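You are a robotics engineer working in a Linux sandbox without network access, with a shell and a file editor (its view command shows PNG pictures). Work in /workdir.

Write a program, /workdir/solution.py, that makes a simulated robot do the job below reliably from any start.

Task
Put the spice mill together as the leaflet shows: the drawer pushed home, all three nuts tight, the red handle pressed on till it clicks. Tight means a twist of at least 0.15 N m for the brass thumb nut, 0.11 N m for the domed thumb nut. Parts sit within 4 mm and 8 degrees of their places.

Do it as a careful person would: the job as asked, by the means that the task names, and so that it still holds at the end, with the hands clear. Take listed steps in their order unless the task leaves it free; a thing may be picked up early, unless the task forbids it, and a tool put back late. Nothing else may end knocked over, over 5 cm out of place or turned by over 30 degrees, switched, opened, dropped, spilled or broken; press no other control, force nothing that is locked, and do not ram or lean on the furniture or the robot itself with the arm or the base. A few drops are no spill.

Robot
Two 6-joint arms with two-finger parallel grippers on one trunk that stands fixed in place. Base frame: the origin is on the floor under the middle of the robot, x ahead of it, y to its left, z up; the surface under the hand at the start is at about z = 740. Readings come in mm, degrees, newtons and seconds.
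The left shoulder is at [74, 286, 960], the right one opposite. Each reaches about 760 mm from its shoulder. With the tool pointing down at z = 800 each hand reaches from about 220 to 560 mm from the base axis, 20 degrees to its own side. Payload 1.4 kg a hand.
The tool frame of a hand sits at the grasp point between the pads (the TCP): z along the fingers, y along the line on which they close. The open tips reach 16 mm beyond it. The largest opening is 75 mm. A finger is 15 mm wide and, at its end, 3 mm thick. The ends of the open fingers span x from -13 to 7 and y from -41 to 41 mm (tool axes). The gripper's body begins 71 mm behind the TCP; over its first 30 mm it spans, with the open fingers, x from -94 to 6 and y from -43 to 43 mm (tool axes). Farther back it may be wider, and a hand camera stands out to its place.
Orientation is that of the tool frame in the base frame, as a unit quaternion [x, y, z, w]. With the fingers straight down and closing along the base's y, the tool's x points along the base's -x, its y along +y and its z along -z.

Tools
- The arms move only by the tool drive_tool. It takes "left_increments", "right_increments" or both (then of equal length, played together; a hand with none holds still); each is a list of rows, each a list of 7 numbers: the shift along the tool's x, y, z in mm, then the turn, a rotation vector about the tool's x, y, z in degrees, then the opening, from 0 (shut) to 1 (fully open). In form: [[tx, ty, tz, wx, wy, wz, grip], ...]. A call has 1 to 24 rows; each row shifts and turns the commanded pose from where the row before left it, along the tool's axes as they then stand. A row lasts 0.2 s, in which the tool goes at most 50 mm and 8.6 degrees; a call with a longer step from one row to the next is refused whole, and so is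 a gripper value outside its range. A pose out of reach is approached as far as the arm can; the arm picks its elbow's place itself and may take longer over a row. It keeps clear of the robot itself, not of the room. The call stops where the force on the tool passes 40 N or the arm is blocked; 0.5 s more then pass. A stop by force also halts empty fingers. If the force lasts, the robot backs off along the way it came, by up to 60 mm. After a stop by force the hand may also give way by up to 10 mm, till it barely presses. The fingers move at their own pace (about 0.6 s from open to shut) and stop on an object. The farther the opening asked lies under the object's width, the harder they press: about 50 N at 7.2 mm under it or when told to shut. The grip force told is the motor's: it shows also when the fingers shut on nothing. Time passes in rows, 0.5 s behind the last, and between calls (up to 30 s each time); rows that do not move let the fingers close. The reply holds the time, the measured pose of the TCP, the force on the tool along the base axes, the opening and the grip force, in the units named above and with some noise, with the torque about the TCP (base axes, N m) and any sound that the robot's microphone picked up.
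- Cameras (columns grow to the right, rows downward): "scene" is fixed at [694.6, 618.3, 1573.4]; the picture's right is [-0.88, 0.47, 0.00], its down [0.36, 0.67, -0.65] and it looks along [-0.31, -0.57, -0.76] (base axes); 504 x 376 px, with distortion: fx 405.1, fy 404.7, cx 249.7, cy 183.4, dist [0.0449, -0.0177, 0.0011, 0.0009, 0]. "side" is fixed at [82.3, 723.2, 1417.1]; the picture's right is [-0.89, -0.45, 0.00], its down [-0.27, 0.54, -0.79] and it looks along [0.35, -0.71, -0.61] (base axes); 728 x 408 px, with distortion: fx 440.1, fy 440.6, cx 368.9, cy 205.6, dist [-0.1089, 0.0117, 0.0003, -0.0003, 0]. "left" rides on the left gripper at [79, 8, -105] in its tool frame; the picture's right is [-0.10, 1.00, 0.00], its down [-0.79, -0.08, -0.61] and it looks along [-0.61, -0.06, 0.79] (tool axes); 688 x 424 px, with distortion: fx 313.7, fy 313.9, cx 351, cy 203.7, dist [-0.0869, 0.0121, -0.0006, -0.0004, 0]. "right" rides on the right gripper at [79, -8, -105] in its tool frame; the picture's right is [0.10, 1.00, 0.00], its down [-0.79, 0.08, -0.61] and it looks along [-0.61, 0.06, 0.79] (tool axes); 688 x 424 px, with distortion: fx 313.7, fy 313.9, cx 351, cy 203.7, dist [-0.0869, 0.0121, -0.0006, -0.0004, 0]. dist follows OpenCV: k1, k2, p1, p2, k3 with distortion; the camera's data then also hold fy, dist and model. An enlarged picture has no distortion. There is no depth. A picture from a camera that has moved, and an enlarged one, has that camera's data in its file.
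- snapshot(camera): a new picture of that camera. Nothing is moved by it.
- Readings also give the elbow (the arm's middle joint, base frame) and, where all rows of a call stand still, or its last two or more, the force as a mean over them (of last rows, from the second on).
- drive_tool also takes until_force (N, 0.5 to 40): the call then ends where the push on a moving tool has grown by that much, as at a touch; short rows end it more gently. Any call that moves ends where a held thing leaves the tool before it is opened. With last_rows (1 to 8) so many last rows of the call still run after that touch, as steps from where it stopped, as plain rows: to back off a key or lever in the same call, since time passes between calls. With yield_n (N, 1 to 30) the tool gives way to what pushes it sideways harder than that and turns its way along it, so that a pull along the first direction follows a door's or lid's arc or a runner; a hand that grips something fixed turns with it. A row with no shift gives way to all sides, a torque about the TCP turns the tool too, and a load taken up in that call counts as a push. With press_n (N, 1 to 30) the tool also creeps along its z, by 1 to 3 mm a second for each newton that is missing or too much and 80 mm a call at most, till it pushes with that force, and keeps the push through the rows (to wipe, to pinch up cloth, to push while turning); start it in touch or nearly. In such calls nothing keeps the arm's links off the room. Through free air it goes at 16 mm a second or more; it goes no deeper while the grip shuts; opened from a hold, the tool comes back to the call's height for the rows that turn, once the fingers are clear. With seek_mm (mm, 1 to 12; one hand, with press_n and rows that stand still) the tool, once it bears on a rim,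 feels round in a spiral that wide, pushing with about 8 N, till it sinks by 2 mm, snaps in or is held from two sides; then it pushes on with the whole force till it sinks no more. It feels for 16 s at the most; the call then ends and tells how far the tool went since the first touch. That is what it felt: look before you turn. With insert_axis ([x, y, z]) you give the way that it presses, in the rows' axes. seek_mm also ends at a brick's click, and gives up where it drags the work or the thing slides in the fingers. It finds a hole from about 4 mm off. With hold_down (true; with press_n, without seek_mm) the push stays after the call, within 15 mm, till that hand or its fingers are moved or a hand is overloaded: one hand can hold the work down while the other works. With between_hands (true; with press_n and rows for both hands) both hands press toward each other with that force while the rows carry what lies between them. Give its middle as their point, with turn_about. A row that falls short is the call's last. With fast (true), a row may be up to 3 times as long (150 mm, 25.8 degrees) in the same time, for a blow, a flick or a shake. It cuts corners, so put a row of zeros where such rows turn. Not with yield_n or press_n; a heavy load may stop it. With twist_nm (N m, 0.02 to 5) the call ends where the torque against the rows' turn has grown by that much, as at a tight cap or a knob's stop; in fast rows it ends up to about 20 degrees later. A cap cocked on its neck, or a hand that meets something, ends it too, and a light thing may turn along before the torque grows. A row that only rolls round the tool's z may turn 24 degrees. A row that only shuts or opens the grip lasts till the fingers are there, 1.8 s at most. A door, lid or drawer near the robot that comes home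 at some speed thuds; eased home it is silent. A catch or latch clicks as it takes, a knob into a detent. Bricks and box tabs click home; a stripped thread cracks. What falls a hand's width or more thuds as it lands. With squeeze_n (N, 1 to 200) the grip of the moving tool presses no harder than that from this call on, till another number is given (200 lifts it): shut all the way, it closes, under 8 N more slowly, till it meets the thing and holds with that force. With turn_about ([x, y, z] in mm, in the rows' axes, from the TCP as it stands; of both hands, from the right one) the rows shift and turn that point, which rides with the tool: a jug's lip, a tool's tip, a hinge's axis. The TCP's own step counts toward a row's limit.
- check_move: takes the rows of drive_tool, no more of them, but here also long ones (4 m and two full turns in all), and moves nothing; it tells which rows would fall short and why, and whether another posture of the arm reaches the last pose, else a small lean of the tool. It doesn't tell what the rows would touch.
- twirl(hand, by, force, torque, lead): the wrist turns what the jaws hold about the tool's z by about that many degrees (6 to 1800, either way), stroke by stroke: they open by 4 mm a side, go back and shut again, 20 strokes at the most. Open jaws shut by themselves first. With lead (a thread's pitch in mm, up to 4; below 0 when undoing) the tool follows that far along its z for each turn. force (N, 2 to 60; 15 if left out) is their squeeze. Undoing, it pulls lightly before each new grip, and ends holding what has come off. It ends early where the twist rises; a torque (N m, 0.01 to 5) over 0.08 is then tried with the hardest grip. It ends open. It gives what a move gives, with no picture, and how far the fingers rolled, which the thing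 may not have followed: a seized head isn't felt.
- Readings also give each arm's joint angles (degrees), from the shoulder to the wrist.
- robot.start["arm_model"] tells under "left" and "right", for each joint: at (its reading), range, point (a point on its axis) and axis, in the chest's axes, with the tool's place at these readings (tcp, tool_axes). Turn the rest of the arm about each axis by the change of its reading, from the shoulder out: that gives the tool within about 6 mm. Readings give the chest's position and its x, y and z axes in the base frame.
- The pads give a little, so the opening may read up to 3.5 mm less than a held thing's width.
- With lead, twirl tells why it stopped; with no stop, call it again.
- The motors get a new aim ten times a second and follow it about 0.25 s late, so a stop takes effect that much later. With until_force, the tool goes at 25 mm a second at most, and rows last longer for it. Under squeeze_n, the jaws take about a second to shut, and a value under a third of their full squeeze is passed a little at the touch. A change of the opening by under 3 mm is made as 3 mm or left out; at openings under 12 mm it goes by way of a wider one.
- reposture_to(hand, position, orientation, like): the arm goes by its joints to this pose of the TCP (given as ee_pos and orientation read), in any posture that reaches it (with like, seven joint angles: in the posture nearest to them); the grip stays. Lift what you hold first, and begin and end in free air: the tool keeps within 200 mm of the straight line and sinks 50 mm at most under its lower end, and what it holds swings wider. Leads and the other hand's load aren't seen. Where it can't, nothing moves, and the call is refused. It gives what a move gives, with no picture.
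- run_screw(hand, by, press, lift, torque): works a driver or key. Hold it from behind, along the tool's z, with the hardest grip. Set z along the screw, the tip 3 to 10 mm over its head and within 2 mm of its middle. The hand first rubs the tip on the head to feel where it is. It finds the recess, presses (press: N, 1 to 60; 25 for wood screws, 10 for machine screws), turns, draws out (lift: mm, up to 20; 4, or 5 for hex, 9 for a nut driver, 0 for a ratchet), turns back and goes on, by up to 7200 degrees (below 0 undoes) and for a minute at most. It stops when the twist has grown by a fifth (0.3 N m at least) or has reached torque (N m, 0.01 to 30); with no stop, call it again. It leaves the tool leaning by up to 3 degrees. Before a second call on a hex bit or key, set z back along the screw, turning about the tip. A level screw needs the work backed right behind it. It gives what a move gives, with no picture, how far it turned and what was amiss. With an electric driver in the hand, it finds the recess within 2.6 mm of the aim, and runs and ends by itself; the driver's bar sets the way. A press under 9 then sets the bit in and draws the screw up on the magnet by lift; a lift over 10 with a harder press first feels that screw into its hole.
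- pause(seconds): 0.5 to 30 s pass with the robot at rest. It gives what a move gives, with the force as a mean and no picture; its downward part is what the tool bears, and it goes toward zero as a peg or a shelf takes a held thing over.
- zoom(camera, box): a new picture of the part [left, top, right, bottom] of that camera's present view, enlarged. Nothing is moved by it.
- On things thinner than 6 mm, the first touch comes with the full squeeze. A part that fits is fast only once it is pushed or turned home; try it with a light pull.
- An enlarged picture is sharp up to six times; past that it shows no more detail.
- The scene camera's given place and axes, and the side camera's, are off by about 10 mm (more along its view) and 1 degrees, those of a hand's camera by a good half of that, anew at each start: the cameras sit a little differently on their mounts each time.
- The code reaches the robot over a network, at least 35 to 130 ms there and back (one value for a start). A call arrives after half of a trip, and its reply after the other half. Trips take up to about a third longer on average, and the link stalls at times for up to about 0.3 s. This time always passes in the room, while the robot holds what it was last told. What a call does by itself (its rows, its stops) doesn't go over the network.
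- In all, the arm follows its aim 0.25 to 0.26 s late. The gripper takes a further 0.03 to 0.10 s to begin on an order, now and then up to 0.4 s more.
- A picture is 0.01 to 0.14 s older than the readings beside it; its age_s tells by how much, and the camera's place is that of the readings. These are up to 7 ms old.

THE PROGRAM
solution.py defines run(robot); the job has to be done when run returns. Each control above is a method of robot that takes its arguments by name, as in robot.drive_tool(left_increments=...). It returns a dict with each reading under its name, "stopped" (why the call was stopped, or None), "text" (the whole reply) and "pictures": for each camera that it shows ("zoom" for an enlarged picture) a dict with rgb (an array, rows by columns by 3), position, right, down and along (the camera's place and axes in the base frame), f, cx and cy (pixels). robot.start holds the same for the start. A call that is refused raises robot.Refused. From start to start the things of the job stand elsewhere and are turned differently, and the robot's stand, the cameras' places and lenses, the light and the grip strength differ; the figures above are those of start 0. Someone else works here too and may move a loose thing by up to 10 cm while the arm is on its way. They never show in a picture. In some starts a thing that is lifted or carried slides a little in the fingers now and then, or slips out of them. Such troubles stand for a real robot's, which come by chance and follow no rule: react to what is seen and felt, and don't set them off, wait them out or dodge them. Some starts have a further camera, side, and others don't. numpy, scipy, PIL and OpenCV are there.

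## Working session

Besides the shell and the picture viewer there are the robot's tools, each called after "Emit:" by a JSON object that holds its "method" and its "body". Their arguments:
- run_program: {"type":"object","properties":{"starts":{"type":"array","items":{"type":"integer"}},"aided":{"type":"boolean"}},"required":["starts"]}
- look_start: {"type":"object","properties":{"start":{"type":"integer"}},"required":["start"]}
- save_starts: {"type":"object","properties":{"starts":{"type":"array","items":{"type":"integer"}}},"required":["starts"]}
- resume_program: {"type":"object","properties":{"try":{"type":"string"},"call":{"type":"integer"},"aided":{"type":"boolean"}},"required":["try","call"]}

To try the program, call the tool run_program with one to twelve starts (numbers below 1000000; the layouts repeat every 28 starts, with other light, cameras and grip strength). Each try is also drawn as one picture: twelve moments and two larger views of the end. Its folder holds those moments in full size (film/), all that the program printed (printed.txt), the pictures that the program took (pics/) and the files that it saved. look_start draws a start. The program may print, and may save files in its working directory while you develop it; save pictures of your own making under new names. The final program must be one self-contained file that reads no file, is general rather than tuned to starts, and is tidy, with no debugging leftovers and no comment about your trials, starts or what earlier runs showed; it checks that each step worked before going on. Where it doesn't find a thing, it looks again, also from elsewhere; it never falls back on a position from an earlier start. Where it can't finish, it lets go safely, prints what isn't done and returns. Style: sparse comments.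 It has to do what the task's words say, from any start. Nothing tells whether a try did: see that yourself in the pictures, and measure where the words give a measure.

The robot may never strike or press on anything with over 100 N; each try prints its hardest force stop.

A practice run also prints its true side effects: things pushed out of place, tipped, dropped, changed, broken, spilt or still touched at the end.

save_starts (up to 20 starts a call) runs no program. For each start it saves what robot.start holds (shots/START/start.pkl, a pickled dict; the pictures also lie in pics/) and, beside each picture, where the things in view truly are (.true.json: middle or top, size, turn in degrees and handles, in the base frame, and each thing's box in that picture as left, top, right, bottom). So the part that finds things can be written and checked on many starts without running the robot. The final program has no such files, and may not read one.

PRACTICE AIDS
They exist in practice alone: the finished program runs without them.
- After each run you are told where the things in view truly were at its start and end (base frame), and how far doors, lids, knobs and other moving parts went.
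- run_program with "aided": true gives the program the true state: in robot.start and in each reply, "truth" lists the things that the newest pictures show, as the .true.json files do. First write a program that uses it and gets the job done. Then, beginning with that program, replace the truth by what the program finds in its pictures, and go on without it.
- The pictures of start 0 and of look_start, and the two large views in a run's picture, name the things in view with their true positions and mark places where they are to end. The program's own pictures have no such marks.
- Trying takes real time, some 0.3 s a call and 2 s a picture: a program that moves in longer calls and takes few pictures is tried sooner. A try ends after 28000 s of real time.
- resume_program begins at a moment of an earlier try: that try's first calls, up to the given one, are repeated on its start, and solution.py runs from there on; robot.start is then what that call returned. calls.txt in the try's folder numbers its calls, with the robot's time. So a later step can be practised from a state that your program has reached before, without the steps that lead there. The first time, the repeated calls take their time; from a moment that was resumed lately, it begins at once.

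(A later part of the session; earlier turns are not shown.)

Emit:
{"method": "run_program", "body": {"starts": [28,31,32,33,34,35,36,37,38,39,40,41], "aided": true}}

```text
start 28: the program ran to its end; ended at 609 s after 330 calls; force stops 0; side effects: none; picture: runs/031_start28/film.png
truly, at the start (base frame, mm): wooden mill body middle [534.0, -60.0, 790.0], turned -90.0 degrees; mill drawer middle [483.0, -446.0, 771.0], turned -4.0 degrees; ring burr middle [319.0, 209.0, 759.0], turned 174.0 degrees; burr spindle middle [589.0, 130.0, 814.0], turned -90.0 degrees; iron hopper middle [471.0, 352.0, 775.0], turned 81.0 degrees; washer middle [379.0, 215.0, 759.0], turned -90.0 degrees; washer middle [379.0, 275.0, 759.0], turned -90.0 degrees; white spacer middle [306.0, -415.0, 746.0], turned -67.0 degrees; brass setting wheel middle [459.0, -250.0, 754.0], turned 72.0 degrees; iron crank middle [514.0, -307.0, 771.0], turned -90.0 degrees; brass thumb nut middle [317.0, -149.0, 750.0], turned 134.0 degrees; brass thumb nut middle [459.0, 41.0, 750.0], turned 18.0 degrees; domed thumb nut middle [441.0, -570.0, 751.0], turned -61.0 degrees; red crank handle middle [494.0, -174.0, 753.0], turned -166.0 degrees; green parts board middle [489.0, -355.0, 749.0], turned -90.0 degrees; cream parts board middle [489.0, 235.0, 760.0], turned -90.0 degrees
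truly, at the end (base frame, mm): wooden mill body middle [379.0, -72.0, 790.0], turned -88.0 degrees; mill drawer middle [352.0, -73.0, 773.0], turned -87.0 degrees; ring burr middle [378.0, -73.0, 814.0], turned -124.0 degrees; burr spindle middle [378.0, -72.0, 854.0], turned -118.0 degrees; iron hopper middle [378.0, -72.0, 841.0], turned -43.0 degrees; washer middle [435.0, -124.0, 821.0], turned -147.0 degrees; washer middle [322.0, -21.0, 821.0], turned 153.0 degrees; white spacer middle [306.0, -415.0, 746.0], turned -67.0 degrees; brass setting wheel middle [459.0, -250.0, 754.0], turned 72.0 degrees; iron crank middle [514.0, -307.0, 771.0], turned -90.0 degrees; brass thumb nut middle [394.0, -250.0, 760.0], turned -21.0 degrees; brass thumb nut middle [381.0, -304.0, 760.0], turned 123.0 degrees; domed thumb nut middle [441.0, -570.0, 751.0], turned -61.0 degrees; red crank handle middle [422.0, -318.0, 763.0], turned -179.0 degrees; green parts board middle [489.0, -355.0, 749.0], turned -90.0 degrees; cream parts board middle [489.0, 235.0, 760.0], turned -90.0 degrees
Trouble: the right hand was stopped in row 5 (right hand): the held thing left the tool; the commanded pose is now the measured one
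Trouble: the right hand was stopped in row 4 (right hand): the held thing left the tool; the commanded pose is now the measured one
Trouble: no grip can move the first brass nut
Trouble: no grip can move the first brass nut
Trouble: no grip can move the first brass nut
Trouble: no grip can move the first brass nut
Trouble: no grip can move the first brass nut
Trouble: no grip can move the first brass nut
Not done: put the first brass nut on; tighten the first brass nut; put the second brass nut on; tighten the second brass nut; put the spacer on; put the wheel on; put the crank on; put the domed nut on; run the domed nut down; tighten the domed nut; put the handle on; press the handle home; turn the crank to its place; check the drawer and clear the hands

start 31: the program ran to its end; ended at 1750 s after 938 calls; force stops 0; side effects: none; picture: runs/031_start31/film.png
truly, at the start (base frame, mm): wooden mill body middle [484.0, -110.0, 790.0], turned -90.0 degrees; mill drawer middle [319.0, -308.0, 771.0], turned 171.0 degrees; ring burr middle [416.0, 18.0, 759.0], turned -74.0 degrees; burr spindle middle [539.0, 80.0, 814.0], turned -90.0 degrees; iron hopper middle [574.0, 237.0, 775.0], turned 35.0 degrees; washer middle [329.0, 165.0, 759.0], turned -90.0 degrees; washer middle [329.0, 225.0, 759.0], turned -90.0 degrees; white spacer middle [333.0, -150.0, 746.0], turned -54.0 degrees; brass setting wheel middle [440.0, -618.0, 744.0], turned -27.0 degrees; iron crank middle [466.0, -341.0, 771.0], turned -91.0 degrees; brass thumb nut middle [341.0, -43.0, 750.0], turned 28.0 degrees; brass thumb nut middle [410.0, 143.0, 760.0], turned 104.0 degrees; domed thumb nut middle [559.0, -377.0, 761.0], turned -23.0 degrees; red crank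 handle middle [515.0, -401.0, 763.0], turned 92.0 degrees; green parts board middle [440.0, -388.0, 749.0], turned -91.0 degrees; cream parts board middle [439.0, 185.0, 760.0], turned -90.0 degrees
truly, at the end (base frame, mm): wooden mill body middle [349.0, -75.0, 790.0], turned -89.0 degrees; mill drawer middle [322.0, -75.0, 773.0], turned -89.0 degrees; ring burr middle [348.0, -75.0, 814.0], turned -139.0 degrees; burr spindle middle [348.0, -75.0, 854.0], turned -168.0 degrees; iron hopper middle [348.0, -75.0, 841.0], turned -45.0 degrees; washer middle [293.0, -21.0, 821.0], turned 150.0 degrees; washer middle [402.0, -128.0, 821.0], turned -165.0 degrees; white spacer middle [348.0, -75.0, 872.0], turned -56.0 degrees; brass setting wheel middle [349.0, -76.0, 883.0], turned 53.0 degrees; iron crank middle [352.0, -119.0, 896.0], turned -85.0 degrees; brass thumb nut middle [402.0, -128.0, 833.0], turned -3.0 degrees; brass thumb nut middle [293.0, -21.0, 833.0], turned 32.0 degrees; domed thumb nut middle [349.0, -77.0, 915.0], turned -19.0 degrees; red crank handle middle [356.0, -165.0, 904.0], turned 156.0 degrees; green parts board middle [440.0, -388.0, 749.0], turned -91.0 degrees; cream parts board middle [439.0, 185.0, 760.0], turned -90.0 degrees
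Trouble: the right hand was stopped in row 22 (right hand): the held thing left the tool; the commanded pose is now the measured one
Trouble: the right hand was stopped in row 6 (right hand): the held thing left the tool; the commanded pose is now the measured one
Trouble: the handle is not on its seat
The mill is put together.

start 32: the program ran to its end; ended at 804 s after 437 calls; force stops 0; side effects: none; picture: runs/031_start32/film.png
truly, at the start (base frame, mm): wooden mill body middle [440.0, -21.0, 790.0], turned -106.0 degrees; mill drawer middle [308.0, -341.0, 771.0], turned 80.0 degrees; ring burr middle [299.0, -21.0, 754.0], turned 39.0 degrees; burr spindle middle [485.0, 180.0, 814.0], turned -92.0 degrees; iron hopper middle [428.0, 392.0, 775.0], turned -76.0 degrees; washer middle [278.0, 271.0, 759.0], turned -92.0 degrees; washer middle [279.0, 331.0, 759.0], turned -92.0 degrees; white spacer middle [298.0, -241.0, 756.0], turned -147.0 degrees; brass setting wheel middle [346.0, -471.0, 749.0], turned -96.0 degrees; iron crank middle [414.0, -257.0, 771.0], turned -90.0 degrees; brass thumb nut middle [227.0, -16.0, 750.0], turned 104.0 degrees; brass thumb nut middle [326.0, 287.0, 760.0], turned -102.0 degrees; domed thumb nut middle [458.0, -185.0, 761.0], turned 152.0 degrees; red crank handle middle [315.0, -103.0, 753.0], turned 106.0 degrees; cream parts board middle [388.0, 288.0, 760.0], turned -92.0 degrees; green parts board middle [389.0, -305.0, 749.0], turned -90.0 degrees
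truly, at the end (base frame, mm): wooden mill body middle [357.0, -52.0, 790.0], turned -88.0 degrees; mill drawer middle [330.0, -53.0, 773.0], turned -88.0 degrees; ring burr middle [356.0, -52.0, 814.0], turned -4.0 degrees; burr spindle middle [356.0, -52.0, 854.0], turned -133.0 degrees; iron hopper middle [355.0, -52.0, 841.0], turned 137.0 degrees; washer middle [278.0, 271.0, 759.0], turned -92.0 degrees; washer middle [301.0, 1.0, 821.0], turned 137.0 degrees; white spacer middle [298.0, -241.0, 756.0], turned -147.0 degrees; brass setting wheel middle [345.0, -474.0, 744.0], turned -89.0 degrees; iron crank middle [414.0, -257.0, 771.0], turned -90.0 degrees; brass thumb nut middle [349.0, -221.0, 760.0], turned 59.0 degrees; brass thumb nut middle [326.0, 287.0, 760.0], turned -102.0 degrees; domed thumb nut middle [458.0, -185.0, 761.0], turned 152.0 degrees; red crank handle middle [286.0, 172.0, 763.0], turned -44.0 degrees; green parts board middle [389.0, -305.0, 749.0], turned -90.0 degrees; cream parts board middle [388.0, 288.0, 760.0], turned -92.0 degrees
Trouble: the fingers missed the second washer
Trouble: the fingers missed the second washer
Trouble: the fingers missed the second washer
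Trouble: the fingers missed the second washer
Trouble: the fingers missed the second washer
Trouble: the fingers missed the second washer
Trouble: the fingers missed the second washer
Not done: put the second washer on; put the first brass nut on; tighten the first brass nut; put the second brass nut on; tighten the second brass nut; put the spacer on; put the wheel on; put the crank on; put the domed nut on; run the domed nut down; tighten the domed nut; put the handle on; press the handle home; turn the crank to its place; check the drawer and clear the hands

start 33: the program ran to its end; ended at 1548 s after 844 calls; force stops 0; side effects: none; picture: runs/031_start33/film.png
truly, at the start (base frame, mm): wooden mill body middle [508.0, -93.0, 790.0], turned -94.0 degrees; mill drawer middle [326.0, -369.0, 771.0], turned 15.0 degrees; ring burr middle [260.0, -17.0, 754.0], turned -46.0 degrees; burr spindle middle [542.0, 92.0, 814.0], turned -91.0 degrees; iron hopper middle [591.0, 211.0, 775.0], turned 169.0 degrees; washer middle [333.0, 180.0, 759.0], turned -91.0 degrees; washer middle [334.0, 240.0, 759.0], turned -91.0 degrees; white spacer middle [382.0, -152.0, 746.0], turned -126.0 degrees; brass setting wheel middle [352.0, -201.0, 744.0], turned 98.0 degrees; iron crank middle [464.0, -357.0, 771.0], turned -90.0 degrees; brass thumb nut middle [278.0, 185.0, 750.0], turned -41.0 degrees; brass thumb nut middle [490.0, 334.0, 760.0], turned 26.0 degrees; domed thumb nut middle [504.0, -496.0, 762.0], turned 133.0 degrees; red crank handle middle [456.0, -273.0, 763.0], turned -50.0 degrees; cream parts board middle [444.0, 198.0, 760.0], turned -91.0 degrees; green parts board middle [439.0, -405.0, 749.0], turned -90.0 degrees
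truly, at the end (base frame, mm): wooden mill body middle [359.0, -60.0, 790.0], turned -85.0 degrees; mill drawer middle [332.0, -63.0, 773.0], turned -85.0 degrees; ring burr middle [358.0, -60.0, 814.0], turned -59.0 degrees; burr spindle middle [357.0, -60.0, 854.0], turned -115.0 degrees; iron hopper middle [357.0, -60.0, 841.0], turned 140.0 degrees; washer middle [299.0, -11.0, 821.0], turned 155.0 degrees; washer middle [417.0, -109.0, 821.0], turned -144.0 degrees; white spacer middle [405.0, -226.0, 746.0], turned 174.0 degrees; brass setting wheel middle [326.0, -513.0, 754.0], turned 38.0 degrees; iron crank middle [464.0, -357.0, 771.0], turned -90.0 degrees; brass thumb nut middle [299.0, -11.0, 839.0], turned 149.0 degrees; brass thumb nut middle [490.0, 335.0, 760.0], turned 26.0 degrees; domed thumb nut middle [565.0, -490.0, 761.0], turned 124.0 degrees; red crank handle middle [458.0, -270.0, 763.0], turned -49.0 degrees; green parts board middle [439.0, -405.0, 749.0], turned -90.0 degrees; cream parts board middle [443.0, 199.0, 760.0], turned -91.0 degrees
Trouble: the drawer jams
Trouble: the drawer jams
Trouble: the drawer jams
Trouble: the drawer jams
Trouble: the drawer jams
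Trouble: the drawer jams
Trouble: the first brass nut has not gone down its thread
Trouble: the first brass nut has not gone down its thread
Trouble: the first brass nut has not gone down its thread
Trouble: the first brass nut has not gone down its thread
Trouble: the first brass nut has not gone down its thread
Trouble: the first brass nut has not gone down its thread
Trouble: the first brass nut has not gone down its thread
Not done: tighten the first brass nut; put the second brass nut on; tighten the second brass nut; put the spacer on; put the wheel on; put the crank on; put the domed nut on; run the domed nut down; tighten the domed nut; put the handle on; press the handle home; turn the crank to its place; check the drawer and clear the hands

start 34: the program ran to its end; ended at 721 s after 392 calls; force stops 0; side effects: none; picture: runs/031_start34/film.png
truly, at the start (base frame, mm): wooden mill body middle [452.0, -217.0, 790.0], turned -62.0 degrees; mill drawer middle [370.0, -646.0, 771.0], turned 7.0 degrees; ring burr middle [265.0, 78.0, 754.0], turned -158.0 degrees; burr spindle middle [539.0, -20.0, 814.0], turned -90.0 degrees; iron hopper middle [555.0, 115.0, 775.0], turned -61.0 degrees; washer middle [329.0, 65.0, 759.0], turned -90.0 degrees; washer middle [329.0, 125.0, 759.0], turned -90.0 degrees; white spacer middle [543.0, -536.0, 756.0], turned 54.0 degrees; brass setting wheel middle [272.0, -594.0, 744.0], turned 156.0 degrees; iron crank middle [464.0, -457.0, 771.0], turned -90.0 degrees; brass thumb nut middle [437.0, 47.0, 760.0], turned 25.0 degrees; brass thumb nut middle [277.0, 159.0, 750.0], turned 13.0 degrees; domed thumb nut middle [305.0, -266.0, 751.0], turned 32.0 degrees; red crank handle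 middle [366.0, -428.0, 763.0], turned -86.0 degrees; cream parts board middle [439.0, 85.0, 760.0], turned -90.0 degrees; green parts board middle [439.0, -505.0, 749.0], turned -90.0 degrees
truly, at the end (base frame, mm): wooden mill body middle [460.0, -213.0, 790.0], turned -62.0 degrees; mill drawer middle [429.0, -696.0, 767.0], turned -9.0 degrees; ring burr middle [265.0, 78.0, 754.0], turned -158.0 degrees; burr spindle middle [539.0, -20.0, 814.0], turned -90.0 degrees; iron hopper middle [555.0, 115.0, 775.0], turned -61.0 degrees; washer middle [329.0, 65.0, 759.0], turned -90.0 degrees; washer middle [329.0, 125.0, 759.0], turned -90.0 degrees; white spacer middle [543.0, -536.0, 756.0], turned 54.0 degrees; brass setting wheel middle [272.0, -594.0, 744.0], turned 156.0 degrees; iron crank middle [464.0, -457.0, 771.0], turned -90.0 degrees; brass thumb nut middle [437.0, 47.0, 760.0], turned 25.0 degrees; brass thumb nut middle [277.0, 159.0, 750.0], turned 13.0 degrees; domed thumb nut middle [308.0, -261.0, 751.0], turned 33.0 degrees; red crank handle middle [363.0, -428.0, 763.0], turned -87.0 degrees; green parts board middle [439.0, -505.0, 749.0], turned -90.0 degrees
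Trouble: the drawer jams
Trouble: the drawer jams
Trouble: the drawer jams
Trouble: the drawer jams
Trouble: the drawer jams
Trouble: the drawer jams
Trouble: the mill is not where it was
Not done: put the drawer in; draw the mill within reach; put the ring burr in; put the spindle in; put the hopper on; put the first washer on; put the second washer on; put the first brass nut on; tighten the first brass nut; put the second brass nut on; tighten the second brass nut; put the spacer on; put the wheel on; put the crank on; put the domed nut on; run the domed nut down; tighten the domed nut; put the handle on; press the handle home; turn the crank to its place; check the drawer and clear the hands

start 35: the program ran to its end; ended at 1758 s after 890 calls; force stops 0; side effects: none; picture: runs/031_start35/film.png
truly, at the start (base frame, mm): wooden mill body middle [596.0, -132.0, 790.0], turned -91.0 degrees; mill drawer middle [449.0, -529.0, 771.0], turned -46.0 degrees; ring burr middle [510.0, 309.0, 764.0], turned -25.0 degrees; burr spindle middle [642.0, 74.0, 814.0], turned -90.0 degrees; iron hopper middle [677.0, 255.0, 775.0], turned -74.0 degrees; washer middle [432.0, 160.0, 759.0], turned -90.0 degrees; washer middle [432.0, 220.0, 759.0], turned -90.0 degrees; white spacer middle [611.0, -416.0, 756.0], turned 80.0 degrees; brass setting wheel middle [456.0, -405.0, 754.0], turned -121.0 degrees; iron crank middle [555.0, -349.0, 771.0], turned -94.0 degrees; brass thumb nut middle [659.0, -8.0, 750.0], turned -49.0 degrees; brass thumb nut middle [427.0, -166.0, 750.0], turned -5.0 degrees; domed thumb nut middle [482.0, -97.0, 751.0], turned 103.0 degrees; red crank handle middle [506.0, -253.0, 763.0], turned 71.0 degrees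; cream parts board middle [542.0, 179.0, 760.0], turned -90.0 degrees; green parts board middle [527.0, -395.0, 749.0], turned -94.0 degrees
truly, at the end (base frame, mm): wooden mill body middle [413.0, -152.0, 790.0], turned -89.0 degrees; mill drawer middle [386.0, -153.0, 773.0], turned -89.0 degrees; ring burr middle [412.0, -152.0, 814.0], turned -102.0 degrees; burr spindle middle [413.0, -153.0, 854.0], turned -121.0 degrees; iron hopper middle [412.0, -152.0, 841.0], turned -44.0 degrees; washer middle [466.0, -206.0, 821.0], turned -74.0 degrees; washer middle [358.0, -99.0, 821.0], turned -134.0 degrees; white spacer middle [412.0, -153.0, 872.0], turned 121.0 degrees; brass setting wheel middle [412.0, -153.0, 883.0], turned -89.0 degrees; iron crank middle [413.0, -196.0, 896.0], turned -90.0 degrees; brass thumb nut middle [357.0, -99.0, 833.0], turned -83.0 degrees; brass thumb nut middle [467.0, -206.0, 833.0], turned -73.0 degrees; domed thumb nut middle [413.0, -153.0, 915.0], turned 137.0 degrees; red crank handle middle [413.0, -242.0, 904.0], turned 71.0 degrees; green parts board middle [527.0, -395.0, 749.0], turned -94.0 degrees
Trouble: the second brass nut is not where it was
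Trouble: the fingers missed the body
Trouble: the handle does not go down
The mill is put together.

start 36: the program ran to its end; ended at 787 s after 416 calls; force stops 0; side effects: none; picture: runs/031_start36/film.png
truly, at the start (base frame, mm): wooden mill body middle [423.0, -34.0, 790.0], turned -89.0 degrees; mill drawer middle [251.0, -484.0, 771.0], turned 89.0 degrees; ring burr middle [388.0, 98.0, 764.0], turned -104.0 degrees; burr spindle middle [496.0, 137.0, 814.0], turned -89.0 degrees; iron hopper middle [408.0, 364.0, 775.0], turned 168.0 degrees; washer middle [285.0, 219.0, 759.0], turned -89.0 degrees; washer middle [284.0, 279.0, 759.0], turned -89.0 degrees; white spacer middle [294.0, -165.0, 746.0], turned 98.0 degrees; brass setting wheel middle [213.0, -167.0, 744.0], turned 144.0 degrees; iron crank middle [414.0, -307.0, 771.0], turned -90.0 degrees; brass thumb nut middle [258.0, -77.0, 750.0], turned 84.0 degrees; brass thumb nut middle [534.0, 206.0, 760.0], turned 146.0 degrees; domed thumb nut middle [475.0, -247.0, 761.0], turned -28.0 degrees; red crank handle middle [428.0, -188.0, 753.0], turned 171.0 degrees; green parts board middle [389.0, -355.0, 749.0], turned -90.0 degrees; cream parts board middle [395.0, 241.0, 760.0], turned -89.0 degrees
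truly, at the end (base frame, mm): wooden mill body middle [362.0, -65.0, 790.0], turned -90.0 degrees; mill drawer middle [335.0, -64.0, 773.0], turned -90.0 degrees; ring burr middle [361.0, -65.0, 814.0], turned -118.0 degrees; burr spindle middle [360.0, -64.0, 854.0], turned -120.0 degrees; iron hopper middle [360.0, -65.0, 841.0], turned 135.0 degrees; washer middle [285.0, 219.0, 759.0], turned -89.0 degrees; washer middle [306.0, -10.0, 821.0], turned 150.0 degrees; white spacer middle [319.0, -254.0, 756.0], turned 113.0 degrees; brass setting wheel middle [213.0, -167.0, 744.0], turned 144.0 degrees; iron crank middle [414.0, -307.0, 771.0], turned -90.0 degrees; brass thumb nut middle [318.0, -358.0, 760.0], turned 24.0 degrees; brass thumb nut middle [534.0, 206.0, 760.0], turned 145.0 degrees; domed thumb nut middle [475.0, -247.0, 761.0], turned -28.0 degrees; red crank handle middle [483.0, -317.0, 763.0], turned 89.0 degrees; green parts board middle [389.0, -355.0, 749.0], turned -90.0 degrees; cream parts board middle [395.0, 241.0, 760.0], turned -89.0 degrees
Trouble: the fingers missed the second washer
Trouble: the fingers missed the second washer
Trouble: the fingers missed the second washer
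Trouble: the fingers missed the second washer
Trouble: the fingers missed the second washer
Trouble: the fingers missed the second washer
Trouble: the fingers missed the second washer
Not done: put the second washer on; put the first brass nut on; tighten the first brass nut; put the second brass nut on; tighten the second brass nut; put the spacer on; put the wheel on; put the crank on; put the domed nut on; run the domed nut down; tighten the domed nut; put the handle on; press the handle home; turn the crank to its place; check the drawer and clear the hands

start 37: the program ran to its end; ended at 2137 s after 1202 calls; force stops 0; side effects: mill knob on the floor; picture: runs/031_start37/film.png
truly, at the start (base frame, mm): wooden mill body middle [524.0, -67.0, 790.0], turned -90.0 degrees; mill drawer middle [433.0, -460.0, 771.0], turned 85.0 degrees; ring burr middle [320.0, 149.0, 759.0], turned -84.0 degrees; burr spindle middle [589.0, 130.0, 814.0], turned -90.0 degrees; iron hopper middle [635.0, 274.0, 775.0], turned -128.0 degrees; washer middle [379.0, 215.0, 759.0], turned -90.0 degrees; washer middle [379.0, 275.0, 759.0], turned -90.0 degrees; white spacer middle [521.0, -215.0, 756.0], turned 131.0 degrees; brass setting wheel middle [632.0, -448.0, 754.0], turned 100.0 degrees; iron crank middle [514.0, -307.0, 771.0], turned -90.0 degrees; brass thumb nut middle [493.0, 189.0, 760.0], turned -120.0 degrees; brass thumb nut middle [365.0, 11.0, 750.0], turned -50.0 degrees; domed thumb nut middle [306.0, -313.0, 751.0], turned 129.0 degrees; red crank handle middle [622.0, -335.0, 763.0], turned 31.0 degrees; cream parts board middle [489.0, 235.0, 760.0], turned -90.0 degrees; green parts board middle [489.0, -355.0, 749.0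], turned -90.0 degrees
truly, at the end (base frame, mm): wooden mill body middle [368.0, -104.0, 790.0], turned -94.0 degrees; mill drawer middle [340.0, -103.0, 773.0], turned -94.0 degrees; ring burr middle [367.0, -105.0, 814.0], turned -57.0 degrees; burr spindle middle [367.0, -106.0, 854.0], turned 153.0 degrees; iron hopper middle [367.0, -105.0, 841.0], turned 131.0 degrees; washer middle [317.0, -47.0, 821.0], turned 146.0 degrees; washer middle [417.0, -162.0, 821.0], turned -154.0 degrees; white spacer middle [367.0, -106.0, 872.0], turned 68.0 degrees; brass setting wheel middle [367.0, -107.0, 883.0], turned 140.0 degrees; iron crank middle [369.0, -150.0, 896.0], turned -87.0 degrees; brass thumb nut middle [317.0, -47.0, 833.0], turned 166.0 degrees; brass thumb nut middle [417.0, -162.0, 833.0], turned -136.0 degrees; domed thumb nut middle [367.0, -108.0, 915.0], turned 96.0 degrees; red crank handle middle [-332.0, -406.0, 13.0], turned 72.0 degrees; green parts board middle [489.0, -355.0, 749.0], turned -90.0 degrees; cream parts board middle [489.0, 235.0, 760.0], turned -90.0 degrees
Trouble: the drawer jams
Trouble: the fingers missed a nut
Trouble: the handle is not on its seat
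Trouble: the handle is nowhere to be seen
Trouble: the handle is nowhere to be seen
Trouble: the handle is nowhere to be seen
Trouble: the handle is nowhere to be seen
Trouble: the handle is nowhere to be seen
Trouble: the handle is nowhere to be seen
Not done: put the handle on; press the handle home; turn the crank to its place; check the drawer and clear the hands

start 38: the program ran to its end; ended at 1779 s after 995 calls; force stops 0; side effects: none; picture: runs/031_start38/film.png
truly, at the start (base frame, mm): wooden mill body middle [538.0, -240.0, 790.0], turned -83.0 degrees; mill drawer middle [397.0, -622.0, 771.0], turned -21.0 degrees; ring burr middle [434.0, 215.0, 764.0], turned -2.0 degrees; burr spindle middle [589.0, -20.0, 814.0], turned -90.0 degrees; iron hopper middle [534.0, 120.0, 775.0], turned 0.0 degrees; washer middle [379.0, 65.0, 759.0], turned -90.0 degrees; washer middle [379.0, 125.0, 759.0], turned -90.0 degrees; white spacer middle [647.0, -443.0, 746.0], turned -76.0 degrees; brass setting wheel middle [433.0, -422.0, 754.0], turned -90.0 degrees; iron crank middle [492.0, -453.0, 771.0], turned -87.0 degrees; brass thumb nut middle [310.0, -172.0, 750.0], turned -19.0 degrees; brass thumb nut middle [421.0, -148.0, 750.0], turned -133.0 degrees; domed thumb nut middle [371.0, -368.0, 761.0], turned -87.0 degrees; red crank handle middle [556.0, -625.0, 763.0], turned -8.0 degrees; green parts board middle [470.0, -502.0, 749.0], turned -87.0 degrees; cream parts board middle [489.0, 85.0, 760.0], turned -90.0 degrees
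truly, at the end (base frame, mm): wooden mill body middle [372.0, -153.0, 790.0], turned -89.0 degrees; mill drawer middle [345.0, -153.0, 773.0], turned -89.0 degrees; ring burr middle [372.0, -153.0, 814.0], turned -63.0 degrees; burr spindle middle [371.0, -153.0, 854.0], turned -90.0 degrees; iron hopper middle [371.0, -153.0, 841.0], turned -44.0 degrees; washer middle [317.0, -100.0, 821.0], turned -29.0 degrees; washer middle [425.0, -207.0, 821.0], turned -149.0 degrees; white spacer middle [371.0, -153.0, 872.0], turned -61.0 degrees; brass setting wheel middle [372.0, -153.0, 882.0], turned -45.0 degrees; iron crank middle [476.0, -448.0, 760.0], turned -115.0 degrees; brass thumb nut middle [317.0, -99.0, 833.0], turned -24.0 degrees; brass thumb nut middle [426.0, -206.0, 833.0], turned 180.0 degrees; domed thumb nut middle [342.0, -441.0, 761.0], turned -80.0 degrees; red crank handle middle [552.0, -622.0, 763.0], turned 173.0 degrees; green parts board middle [470.0, -502.0, 749.0], turned -87.0 degrees
Trouble: the fingers missed the crank
Trouble: the crank is not where it was
Trouble: the crank is nowhere to be seen
Trouble: the crank is nowhere to be seen
Trouble: the crank is nowhere to be seen
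Trouble: the crank is nowhere to be seen
Trouble: the crank is nowhere to be seen
Not done: put the crank on; put the domed nut on; run the domed nut down; tighten the domed nut; put the handle on; press the handle home; turn the crank to its place; check the drawer and clear the hands

start 39: the program ran to its end; ended at 954 s after 529 calls; force stops 0; side effects: none; picture: runs/031_start39/film.png
truly, at the start (base frame, mm): wooden mill body middle [524.0, -196.0, 790.0], turned -96.0 degrees; mill drawer middle [450.0, -618.0, 771.0], turned 101.0 degrees; ring burr middle [394.0, -264.0, 754.0], turned -28.0 degrees; burr spindle middle [589.0, -15.0, 814.0], turned -91.0 degrees; iron hopper middle [523.0, 144.0, 775.0], turned 5.0 degrees; washer middle [380.0, 73.0, 759.0], turned -91.0 degrees; washer middle [381.0, 133.0, 759.0], turned -91.0 degrees; white spacer middle [550.0, -640.0, 756.0], turned -91.0 degrees; brass setting wheel middle [581.0, -431.0, 754.0], turned -33.0 degrees; iron crank middle [514.0, -457.0, 771.0], turned -90.0 degrees; brass thumb nut middle [486.0, -325.0, 750.0], turned 29.0 degrees; brass thumb nut middle [511.0, -87.0, 750.0], turned 7.0 degrees; domed thumb nut middle [303.0, -229.0, 751.0], turned 83.0 degrees; red crank handle middle [582.0, -546.0, 763.0], turned 117.0 degrees; cream parts board middle [491.0, 92.0, 760.0], turned -91.0 degrees; green parts board middle [489.0, -505.0, 749.0], turned -90.0 degrees
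truly, at the end (base frame, mm): wooden mill body middle [558.0, -199.0, 790.0], turned -108.0 degrees; mill drawer middle [465.0, -623.0, 771.0], turned 100.0 degrees; ring burr middle [346.0, -314.0, 754.0], turned -13.0 degrees; burr spindle middle [589.0, -15.0, 814.0], turned -91.0 degrees; iron hopper middle [523.0, 144.0, 775.0], turned 5.0 degrees; washer middle [380.0, 73.0, 759.0], turned -91.0 degrees; washer middle [381.0, 133.0, 759.0], turned -91.0 degrees; white spacer middle [550.0, -640.0, 756.0], turned -91.0 degrees; brass setting wheel middle [581.0, -431.0, 754.0], turned -33.0 degrees; iron crank middle [514.0, -458.0, 771.0], turned -90.0 degrees; brass thumb nut middle [486.0, -325.0, 750.0], turned 29.0 degrees; brass thumb nut middle [374.0, -494.0, 760.0], turned -113.0 degrees; domed thumb nut middle [376.0, -389.0, 761.0], turned 53.0 degrees; red crank handle middle [587.0, -546.0, 763.0], turned 27.0 degrees; green parts board middle [489.0, -505.0, 749.0], turned -90.0 degrees
Trouble: the ring burr is not where it was
Trouble: the drawer jams
Trouble: the drawer jams
Trouble: the drawer jams
Trouble: the drawer jams
Trouble: the drawer jams
Trouble: the drawer jams
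Not done: put the drawer in; draw the mill within reach; put the ring burr in; put the spindle in; put the hopper on; put the first washer on; put the second washer on; put the first brass nut on; tighten the first brass nut; put the second brass nut on; tighten the second brass nut; put the spacer on; put the wheel on; put the crank on; put the domed nut on; run the domed nut down; tighten the domed nut; put the handle on; press the handle home; turn the crank to its place; check the drawer and clear the hands

start 40: the program ran to its end; ended at 2036 s after 1063 calls; force stops 0; side effects: mill knob on the floor; picture: runs/031_start40/film.png
truly, at the start (base frame, mm): wooden mill body middle [487.0, -19.0, 790.0], turned -83.0 degrees; mill drawer middle [322.0, -434.0, 771.0], turned 27.0 degrees; ring burr middle [430.0, 211.0, 764.0], turned -100.0 degrees; burr spindle middle [539.0, 180.0, 814.0], turned -90.0 degrees; iron hopper middle [576.0, 317.0, 775.0], turned -84.0 degrees; washer middle [329.0, 265.0, 759.0], turned -90.0 degrees; washer middle [329.0, 325.0, 759.0], turned -90.0 degrees; white spacer middle [316.0, 42.0, 746.0], turned 130.0 degrees; brass setting wheel middle [558.0, -261.0, 754.0], turned -71.0 degrees; iron crank middle [446.0, -253.0, 771.0], turned -91.0 degrees; brass thumb nut middle [335.0, -6.0, 750.0], turned -88.0 degrees; brass thumb nut middle [272.0, 243.0, 750.0], turned -114.0 degrees; domed thumb nut middle [349.0, -271.0, 761.0], turned -13.0 degrees; red crank handle middle [464.0, -556.0, 753.0], turned -82.0 degrees; green parts board middle [420.0, -300.0, 749.0], turned -91.0 degrees; cream parts board middle [439.0, 285.0, 760.0], turned -90.0 degrees
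truly, at the end (base frame, mm): wooden mill body middle [361.0, -68.0, 790.0], turned -84.0 degrees; mill drawer middle [333.0, -71.0, 773.0], turned -84.0 degrees; ring burr middle [359.0, -68.0, 814.0], turned -154.0 degrees; burr spindle middle [359.0, -69.0, 854.0], turned 160.0 degrees; iron hopper middle [359.0, -69.0, 841.0], turned 141.0 degrees; washer middle [300.0, -20.0, 821.0], turned 156.0 degrees; washer middle [418.0, -116.0, 821.0], turned -159.0 degrees; white spacer middle [359.0, -68.0, 872.0], turned 126.0 degrees; brass setting wheel middle [359.0, -69.0, 883.0], turned -48.0 degrees; iron crank middle [367.0, -111.0, 897.0], turned -80.0 degrees; brass thumb nut middle [419.0, -117.0, 833.0], turned -104.0 degrees; brass thumb nut middle [301.0, -20.0, 833.0], turned -35.0 degrees; domed thumb nut middle [359.0, -69.0, 915.0], turned -43.0 degrees; red crank handle middle [12.0, -304.0, 16.0], turned -127.0 degrees; green parts board middle [420.0, -300.0, 749.0], turned -91.0 degrees; cream parts board middle [439.0, 285.0, 760.0], turned -90.0 degrees
Trouble: the drawer jams
Trouble: the drawer jams
Trouble: the drawer jams
Trouble: the handle does not go down
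Trouble: the fingers missed the handle
Trouble: the fingers missed the handle
Trouble: the fingers missed the handle
Trouble: the fingers missed the handle
Trouble: the fingers missed the handle
Trouble: the fingers missed the handle
Trouble: the fingers missed the handle
Not done: press the handle home; turn the crank to its place; check the drawer and clear the hands

start 41: the program ran to its end; ended at 2141 s after 1169 calls; force stops 0; side effects: none; picture: runs/031_start41/film.png
truly, at the start (base frame, mm): wooden mill body middle [552.0, -146.0, 790.0], turned -101.0 degrees; mill drawer middle [413.0, -411.0, 771.0], turned -22.0 degrees; ring burr middle [557.0, 261.0, 764.0], turned -125.0 degrees; burr spindle middle [589.0, 30.0, 814.0], turned -90.0 degrees; iron hopper middle [534.0, 170.0, 775.0], turned 0.0 degrees; washer middle [379.0, 115.0, 759.0], turned -90.0 degrees; washer middle [379.0, 175.0, 759.0], turned -90.0 degrees; white spacer middle [636.0, -383.0, 756.0], turned 152.0 degrees; brass setting wheel middle [346.0, -96.0, 744.0], turned 17.0 degrees; iron crank middle [511.0, -408.0, 771.0], turned -91.0 degrees; brass thumb nut middle [572.0, 78.0, 760.0], turned 10.0 degrees; brass thumb nut middle [408.0, -45.0, 750.0], turned 163.0 degrees; domed thumb nut middle [405.0, -241.0, 751.0], turned -33.0 degrees; red crank handle middle [587.0, -266.0, 753.0], turned 106.0 degrees; green parts board middle [486.0, -455.0, 749.0], turned -91.0 degrees; cream parts board middle [489.0, 135.0, 760.0], turned -90.0 degrees
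truly, at the end (base frame, mm): wooden mill body middle [372.0, -103.0, 790.0], turned -92.0 degrees; mill drawer middle [345.0, -103.0, 773.0], turned -92.0 degrees; ring burr middle [371.0, -102.0, 814.0], turned -141.0 degrees; burr spindle middle [371.0, -103.0, 854.0], turned -107.0 degrees; iron hopper middle [371.0, -102.0, 841.0], turned -47.0 degrees; washer middle [319.0, -47.0, 821.0], turned -151.0 degrees; washer middle [423.0, -158.0, 821.0], turned -77.0 degrees; white spacer middle [371.0, -102.0, 872.0], turned -179.0 degrees; brass setting wheel middle [371.0, -103.0, 883.0], turned -1.0 degrees; iron crank middle [370.0, -146.0, 897.0], turned -92.0 degrees; brass thumb nut middle [318.0, -47.0, 833.0], turned -13.0 degrees; brass thumb nut middle [423.0, -158.0, 833.0], turned 115.0 degrees; domed thumb nut middle [405.0, -241.0, 751.0], turned -33.0 degrees; red crank handle middle [587.0, -266.0, 753.0], turned 106.0 degrees; green parts board middle [486.0, -455.0, 749.0], turned -91.0 degrees
Trouble: the drawer jams
Trouble: the fingers missed the wheel
Trouble: the domed nut is not where it was
Trouble: the domed nut is not where it was
Trouble: the domed nut is nowhere to be seen
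Trouble: the domed nut is nowhere to be seen
Trouble: the domed nut is nowhere to be seen
Trouble: the domed nut is not where it was
Trouble: the domed nut is nowhere to be seen
Not done: put the domed nut on; run the domed nut down; tighten the domed nut; put the handle on; press the handle home; turn the crank to its place; check the drawer and clear the hands
```

```bash
cd /workdir; awk 'NR%8==0' /tmp/mem.log | tr '\n' ';'; for d in runs/031_*; do echo; echo $d; grep -E 'TROUBLE|Traceback' $d/out.txt | cut -c1-150 | head -12; tail -1 $d/out.txt; done
```

```text
00:36:56 1863 15.78;00:40:57 2614 20.73;00:44:58 2115 2.58;00:48:58 2089 1.26;00:52:58 1911 0.91;00:56:58 1389 0.66;01:00:58 1433 0.10;01:04:59 1490 0.48;01:08:59 1415 0.37;01:12:59 1452 0.22;01:16:59 1262 0.37;01:20:59 1060 0.10;01:24:59 755 0.14;01:28:59 459 0.15;01:33:00 348 0.08;
runs/031_start28
[56 113s] TROUBLE Trouble('the right hand was stopped in row 5 (right hand): the held thing left the tool; the commanded pose is now the measured one'
[302 564s] TROUBLE Trouble('the right hand was stopped in row 4 (right hand): the held thing left the tool; the commanded pose is now the measured one
[316 585s] TROUBLE Trouble('no grip can move the first brass nut') route:1079 < fetch:1560 < stack:2041 < attempt:2103
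[319 591s] TROUBLE Trouble('no grip can move the first brass nut') route:1079 < fetch:1560 < stack:2041 < attempt:2103
[321 594s] TROUBLE Trouble('no grip can move the first brass nut') route:1079 < fetch:1560 < stack:2041 < attempt:2103
[323 597s] TROUBLE Trouble('no grip can move the first brass nut') route:1079 < fetch:1560 < stack:2041 < attempt:2103
[325 599s] TROUBLE Trouble('no grip can move the first brass nut') route:1079 < fetch:1560 < stack:2041 < attempt:2103
[327 602s] TROUBLE Trouble('no grip can move the first brass nut') route:1079 < fetch:1560 < stack:2041 < attempt:2103
[327 602s] TROUBLE Trouble('no grip can move the first brass nut') route:1079 < fetch:1560 < stack:2041 < attempt:2103

runs/031_start31
[86 167s] TROUBLE Trouble('the right hand was stopped in row 22 (right hand): the held thing left the tool; the commanded pose is now the measured one
[609 1155s] TROUBLE Trouble('the right hand was stopped in row 6 (right hand): the held thing left the tool; the commanded pose is now the measured on
[834 1584s] TROUBLE Trouble('the handle is not on its seat') stack:2063 < put_on_handle:2067 < attempt:2103
[938 1750s] === state 21 cpu 157

runs/031_start32
[294 572s] TROUBLE Trouble('the fingers missed the second washer') pick:1514 < fetch:1562 < stack:2041 < attempt:2103
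[319 612s] TROUBLE Trouble('the fingers missed the second washer') pick:1514 < fetch:1562 < stack:2041 < attempt:2103
[341 652s] TROUBLE Trouble('the fingers missed the second washer') pick:1514 < fetch:1562 < stack:2041 < attempt:2103
[362 684s] TROUBLE Trouble('the fingers missed the second washer') pick:1514 < fetch:1562 < stack:2041 < attempt:2103
[383 718s] TROUBLE Trouble('the fingers missed the second washer') pick:1514 < fetch:1562 < stack:2041 < attempt:2103
[404 752s] TROUBLE Trouble('the fingers missed the second washer') pick:1514 < fetch:1562 < stack:2041 < attempt:2103
[425 785s] TROUBLE Trouble('the fingers missed the second washer') pick:1514 < fetch:1562 < stack:2041 < attempt:2103
[425 785s] TROUBLE Trouble('the fingers missed the second washer') pick:1514 < fetch:1562 < stack:2041 < attempt:2103

runs/031_start33
[191 370s] TROUBLE Trouble('the drawer jams') slide_drawer:1967 < fit_drawer:2008 < attempt:2103
[236 452s] TROUBLE Trouble('the drawer jams') slide_drawer:1967 < fit_drawer:2008 < attempt:2103
[282 536s] TROUBLE Trouble('the drawer jams') slide_drawer:1967 < fit_drawer:2008 < attempt:2103
[362 684s] TROUBLE Trouble('the drawer jams') slide_drawer:1967 < fit_drawer:2008 < attempt:2103
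[409 771s] TROUBLE Trouble('the drawer jams') slide_drawer:1967 < fit_drawer:2008 < attempt:2103
[458 862s] TROUBLE Trouble('the drawer jams') slide_drawer:1967 < fit_drawer:2008 < attempt:2103
[744 1393s] TROUBLE Trouble('the first brass nut has not gone down its thread') tighten_brass:1747 < attempt:2103
[760 1417s] TROUBLE Trouble('the first brass nut has not gone down its thread') tighten_brass:1747 < attempt:2103
[776 1442s] TROUBLE Trouble('the first brass nut has not gone down its thread') tighten_brass:1747 < attempt:2103
[792 1466s] TROUBLE Trouble('the first brass nut has not gone down its thread') tighten_brass:1747 < attempt:2103
[808 1490s] TROUBLE Trouble('the first brass nut has not gone down its thread') tighten_brass:1747 < attempt:2103
[824 1514s] TROUBLE Trouble('the first brass nut has not gone down its thread') tighten_brass:1747 < attempt:2103
[840 1538s] TROUBLE Trouble('the first brass nut has not gone down its thread') tighten_brass:1747 < attempt:2103

runs/031_start34
[99 198s] TROUBLE Trouble('the drawer jams') slide_drawer:1967 < fit_drawer:2008 < attempt:2103
[148 288s] TROUBLE Trouble('the drawer jams') slide_drawer:1967 < fit_drawer:2008 < attempt:2103
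[199 380s] TROUBLE Trouble('the drawer jams') slide_drawer:1967 < fit_drawer:2008 < attempt:2103
[251 474s] TROUBLE Trouble('the drawer jams') slide_drawer:1967 < fit_drawer:2008 < attempt:2103
[303 570s] TROUBLE Trouble('the drawer jams') slide_drawer:1967 < fit_drawer:2008 < attempt:2103
[355 665s] TROUBLE Trouble('the drawer jams') slide_drawer:1967 < fit_drawer:2008 < attempt:2103
[377 696s] TROUBLE Trouble('the mill is not where it was') sight_mill:1422 < line_up:1577 < slide_drawer:1954 < fit_drawer:2008 < attempt:2103
[389 716s] >> drive_tool right hand out of reach, approached as far as the arm can: row 2 (row 2: the arm can't take that pose from this posture; short by 12.0 mm and 1.0 degrees)

runs/031_start35
[49 99s] TROUBLE Trouble('the second brass nut is not where it was') inspect:1405 < pick:1503 < fetch:1562 < make_room:1941 < slide_drawer:1948 < fit_
[167 313s] TROUBLE Trouble('the fingers missed the body') pick:1514 < draw_mill:2023 < attempt:2103
[814 1626s] TROUBLE Trouble('the handle does not go down') stack:2050 < put_on_handle:2067 < attempt:2103
[890 1758s] === state 21 cpu 147

runs/031_start36
[272 528s] TROUBLE Trouble('the fingers missed the second washer') pick:1514 < fetch:1562 < stack:2041 < attempt:2103
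[293 562s] TROUBLE Trouble('the fingers missed the second washer') pick:1514 < fetch:1562 < stack:2041 < attempt:2103
[314 596s] TROUBLE Trouble('the fingers missed the second washer') pick:1514 < fetch:1562 < stack:2041 < attempt:2103
[335 630s] TROUBLE Trouble('the fingers missed the second washer') pick:1514 < fetch:1562 < stack:2041 < attempt:2103
[358 675s] TROUBLE Trouble('the fingers missed the second washer') pick:1514 < fetch:1562 < stack:2041 < attempt:2103
[379 710s] TROUBLE Trouble('the fingers missed the second washer') pick:1514 < fetch:1562 < stack:2041 < attempt:2103
[402 755s] TROUBLE Trouble('the fingers missed the second washer') pick:1514 < fetch:1562 < stack:2041 < attempt:2103
[402 755s] TROUBLE Trouble('the fingers missed the second washer') pick:1514 < fetch:1562 < stack:2041 < attempt:2103

runs/031_start37
[100 192s] TROUBLE Trouble('the drawer jams') slide_drawer:1967 < fit_drawer:2008 < attempt:2103
[535 1020s] TROUBLE Trouble('the fingers missed a nut') take:1673 < probe:1677 < tighten_brass:1730 < attempt:2103
[788 1502s] TROUBLE Trouble('the handle is not on its seat') stack:2063 < put_on_handle:2067 < attempt:2103
[913 1688s] TROUBLE Trouble('the handle is nowhere to be seen') find:1398 < stack:2039 < put_on_handle:2067 < attempt:2103
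[972 1780s] TROUBLE Trouble('the handle is nowhere to be seen') find:1398 < stack:2039 < put_on_handle:2067 < attempt:2103
[1028 1865s] TROUBLE Trouble('the handle is nowhere to be seen') find:1398 < stack:2039 < put_on_handle:2067 < attempt:2103
[1085 1952s] TROUBLE Trouble('the handle is nowhere to be seen') find:1398 < stack:2039 < put_on_handle:2067 < attempt:2103
[1141 2041s] TROUBLE Trouble('the handle is nowhere to be seen') find:1398 < stack:2039 < put_on_handle:2067 < attempt:2103
[1198 2130s] TROUBLE Trouble('the handle is nowhere to be seen') find:1398 < stack:2039 < put_on_handle:2067 < attempt:2103
[1198 2130s] TROUBLE Trouble('the handle is nowhere to be seen') find:1398 < stack:2039 < put_on_handle:2067 < attempt:2103

runs/031_start38
[563 1073s] TROUBLE Trouble('the fingers missed the crank') pick:1514 < fetch:1562 < stack:2041 < attempt:2103
[682 1276s] TROUBLE Trouble('the crank is not where it was') inspect:1405 < pick:1503 < fetch:1562 < stack:2041 < attempt:2103
[795 1463s] TROUBLE Trouble('the crank is nowhere to be seen') find:1398 < stack:2039 < attempt:2103
[844 1540s] TROUBLE Trouble('the crank is nowhere to be seen') find:1398 < stack:2039 < attempt:2103
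[893 1618s] TROUBLE Trouble('the crank is nowhere to be seen') find:1398 < stack:2039 < attempt:2103
[942 1696s] TROUBLE Trouble('the crank is nowhere to be seen') find:1398 < stack:2039 < attempt:2103
[991 1772s] TROUBLE Trouble('the crank is nowhere to be seen') find:1398 < stack:2039 < attempt:2103
[991 1772s] TROUBLE Trouble('the crank is nowhere to be seen') find:1398 < stack:2039 < attempt:2103

runs/031_start39
[220 399s] TROUBLE Trouble('the ring burr is not where it was') inspect:1405 < pick:1503 < fetch:1562 < make_room:1941 < slide_drawer:1948 < fit_drawe
[296 543s] TROUBLE Trouble('the drawer jams') slide_drawer:1967 < fit_drawer:2008 < attempt:2103
[345 633s] TROUBLE Trouble('the drawer jams') slide_drawer:1967 < fit_drawer:2008 < attempt:2103
[391 715s] TROUBLE Trouble('the drawer jams') slide_drawer:1967 < fit_drawer:2008 < attempt:2103
[431 783s] TROUBLE Trouble('the drawer jams') slide_drawer:1967 < fit_drawer:2008 < attempt:2103
[473 856s] TROUBLE Trouble('the drawer jams') slide_drawer:1967 < fit_drawer:2008 < attempt:2103
[517 934s] TROUBLE Trouble('the drawer jams') slide_drawer:1967 < fit_drawer:2008 < attempt:2103
[525 948s] put down drawer right 18 [5.25 0.54 0.27] [-0.6  0.1  0.6]

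runs/031_start40
[135 278s] TROUBLE Trouble('the drawer jams') slide_drawer:1967 < fit_drawer:2008 < attempt:2103
[181 366s] TROUBLE Trouble('the drawer jams') slide_drawer:1967 < fit_drawer:2008 < attempt:2103
[229 461s] TROUBLE Trouble('the drawer jams') slide_drawer:1967 < fit_drawer:2008 < attempt:2103
[904 1779s] TROUBLE Trouble('the handle does not go down') stack:2050 < put_on_handle:2067 < attempt:2103
[997 1951s] TROUBLE Trouble('the fingers missed the handle') take_handle:1847 < press_handle:1871 < attempt:2103
[1007 1964s] TROUBLE Trouble('the fingers missed the handle') take_handle:1847 < press_handle:1871 < attempt:2103
[1017 1977s] TROUBLE Trouble('the fingers missed the handle') take_handle:1847 < press_handle:1871 < attempt:2103
[1027 1990s] TROUBLE Trouble('the fingers missed the handle') take_handle:1847 < press_handle:1871 < attempt:2103
[1037 2002s] TROUBLE Trouble('the fingers missed the handle') take_handle:1847 < press_handle:1871 < attempt:2103
[1047 2015s] TROUBLE Trouble('the fingers missed the handle') take_handle:1847 < press_handle:1871 < attempt:2103
[1057 2028s] TROUBLE Trouble('the fingers missed the handle') take_handle:1847 < press_handle:1871 < attempt:2103
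[1057 2028s] TROUBLE Trouble('the fingers missed the handle') take_handle:1847 < press_handle:1871 < attempt:2103

runs/031_start41
[139 285s] TROUBLE Trouble('the drawer jams') slide_drawer:1967 < fit_drawer:2008 < attempt:2103
[602 1156s] TROUBLE Trouble('the fingers missed the wheel') pick:1514 < fetch:1562 < stack:2041 < attempt:2103
[663 1258s] TROUBLE Trouble('the domed nut is not where it was') inspect:1405 < pick:1503 < fetch:1562 < stack:2041 < attempt:2103
[689 1307s] TROUBLE Trouble('the domed nut is not where it was') inspect:1405 < pick:1503 < fetch:1562 < stack:2041 < attempt:2103
[835 1576s] TROUBLE Trouble('the domed nut is nowhere to be seen') find:1398 < stack:2039 < attempt:2103
[897 1675s] TROUBLE Trouble('the domed nut is nowhere to be seen') find:1398 < stack:2039 < attempt:2103
[959 1784s] TROUBLE Trouble('the domed nut is nowhere to be seen') find:1398 < stack:2039 < attempt:2103
[1023 1896s] TROUBLE Trouble('the domed nut is not where it was') inspect:1405 < pick:1503 < fetch:1562 < stack:2041 < attempt:2103
[1165 2133s] TROUBLE Trouble('the domed nut is nowhere to be seen') find:1398 < stack:2039 < attempt:2103
[1165 2133s] TROUBLE Trouble('the domed nut is nowhere to be seen') find:1398 < stack:2039 < attempt:2103
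```

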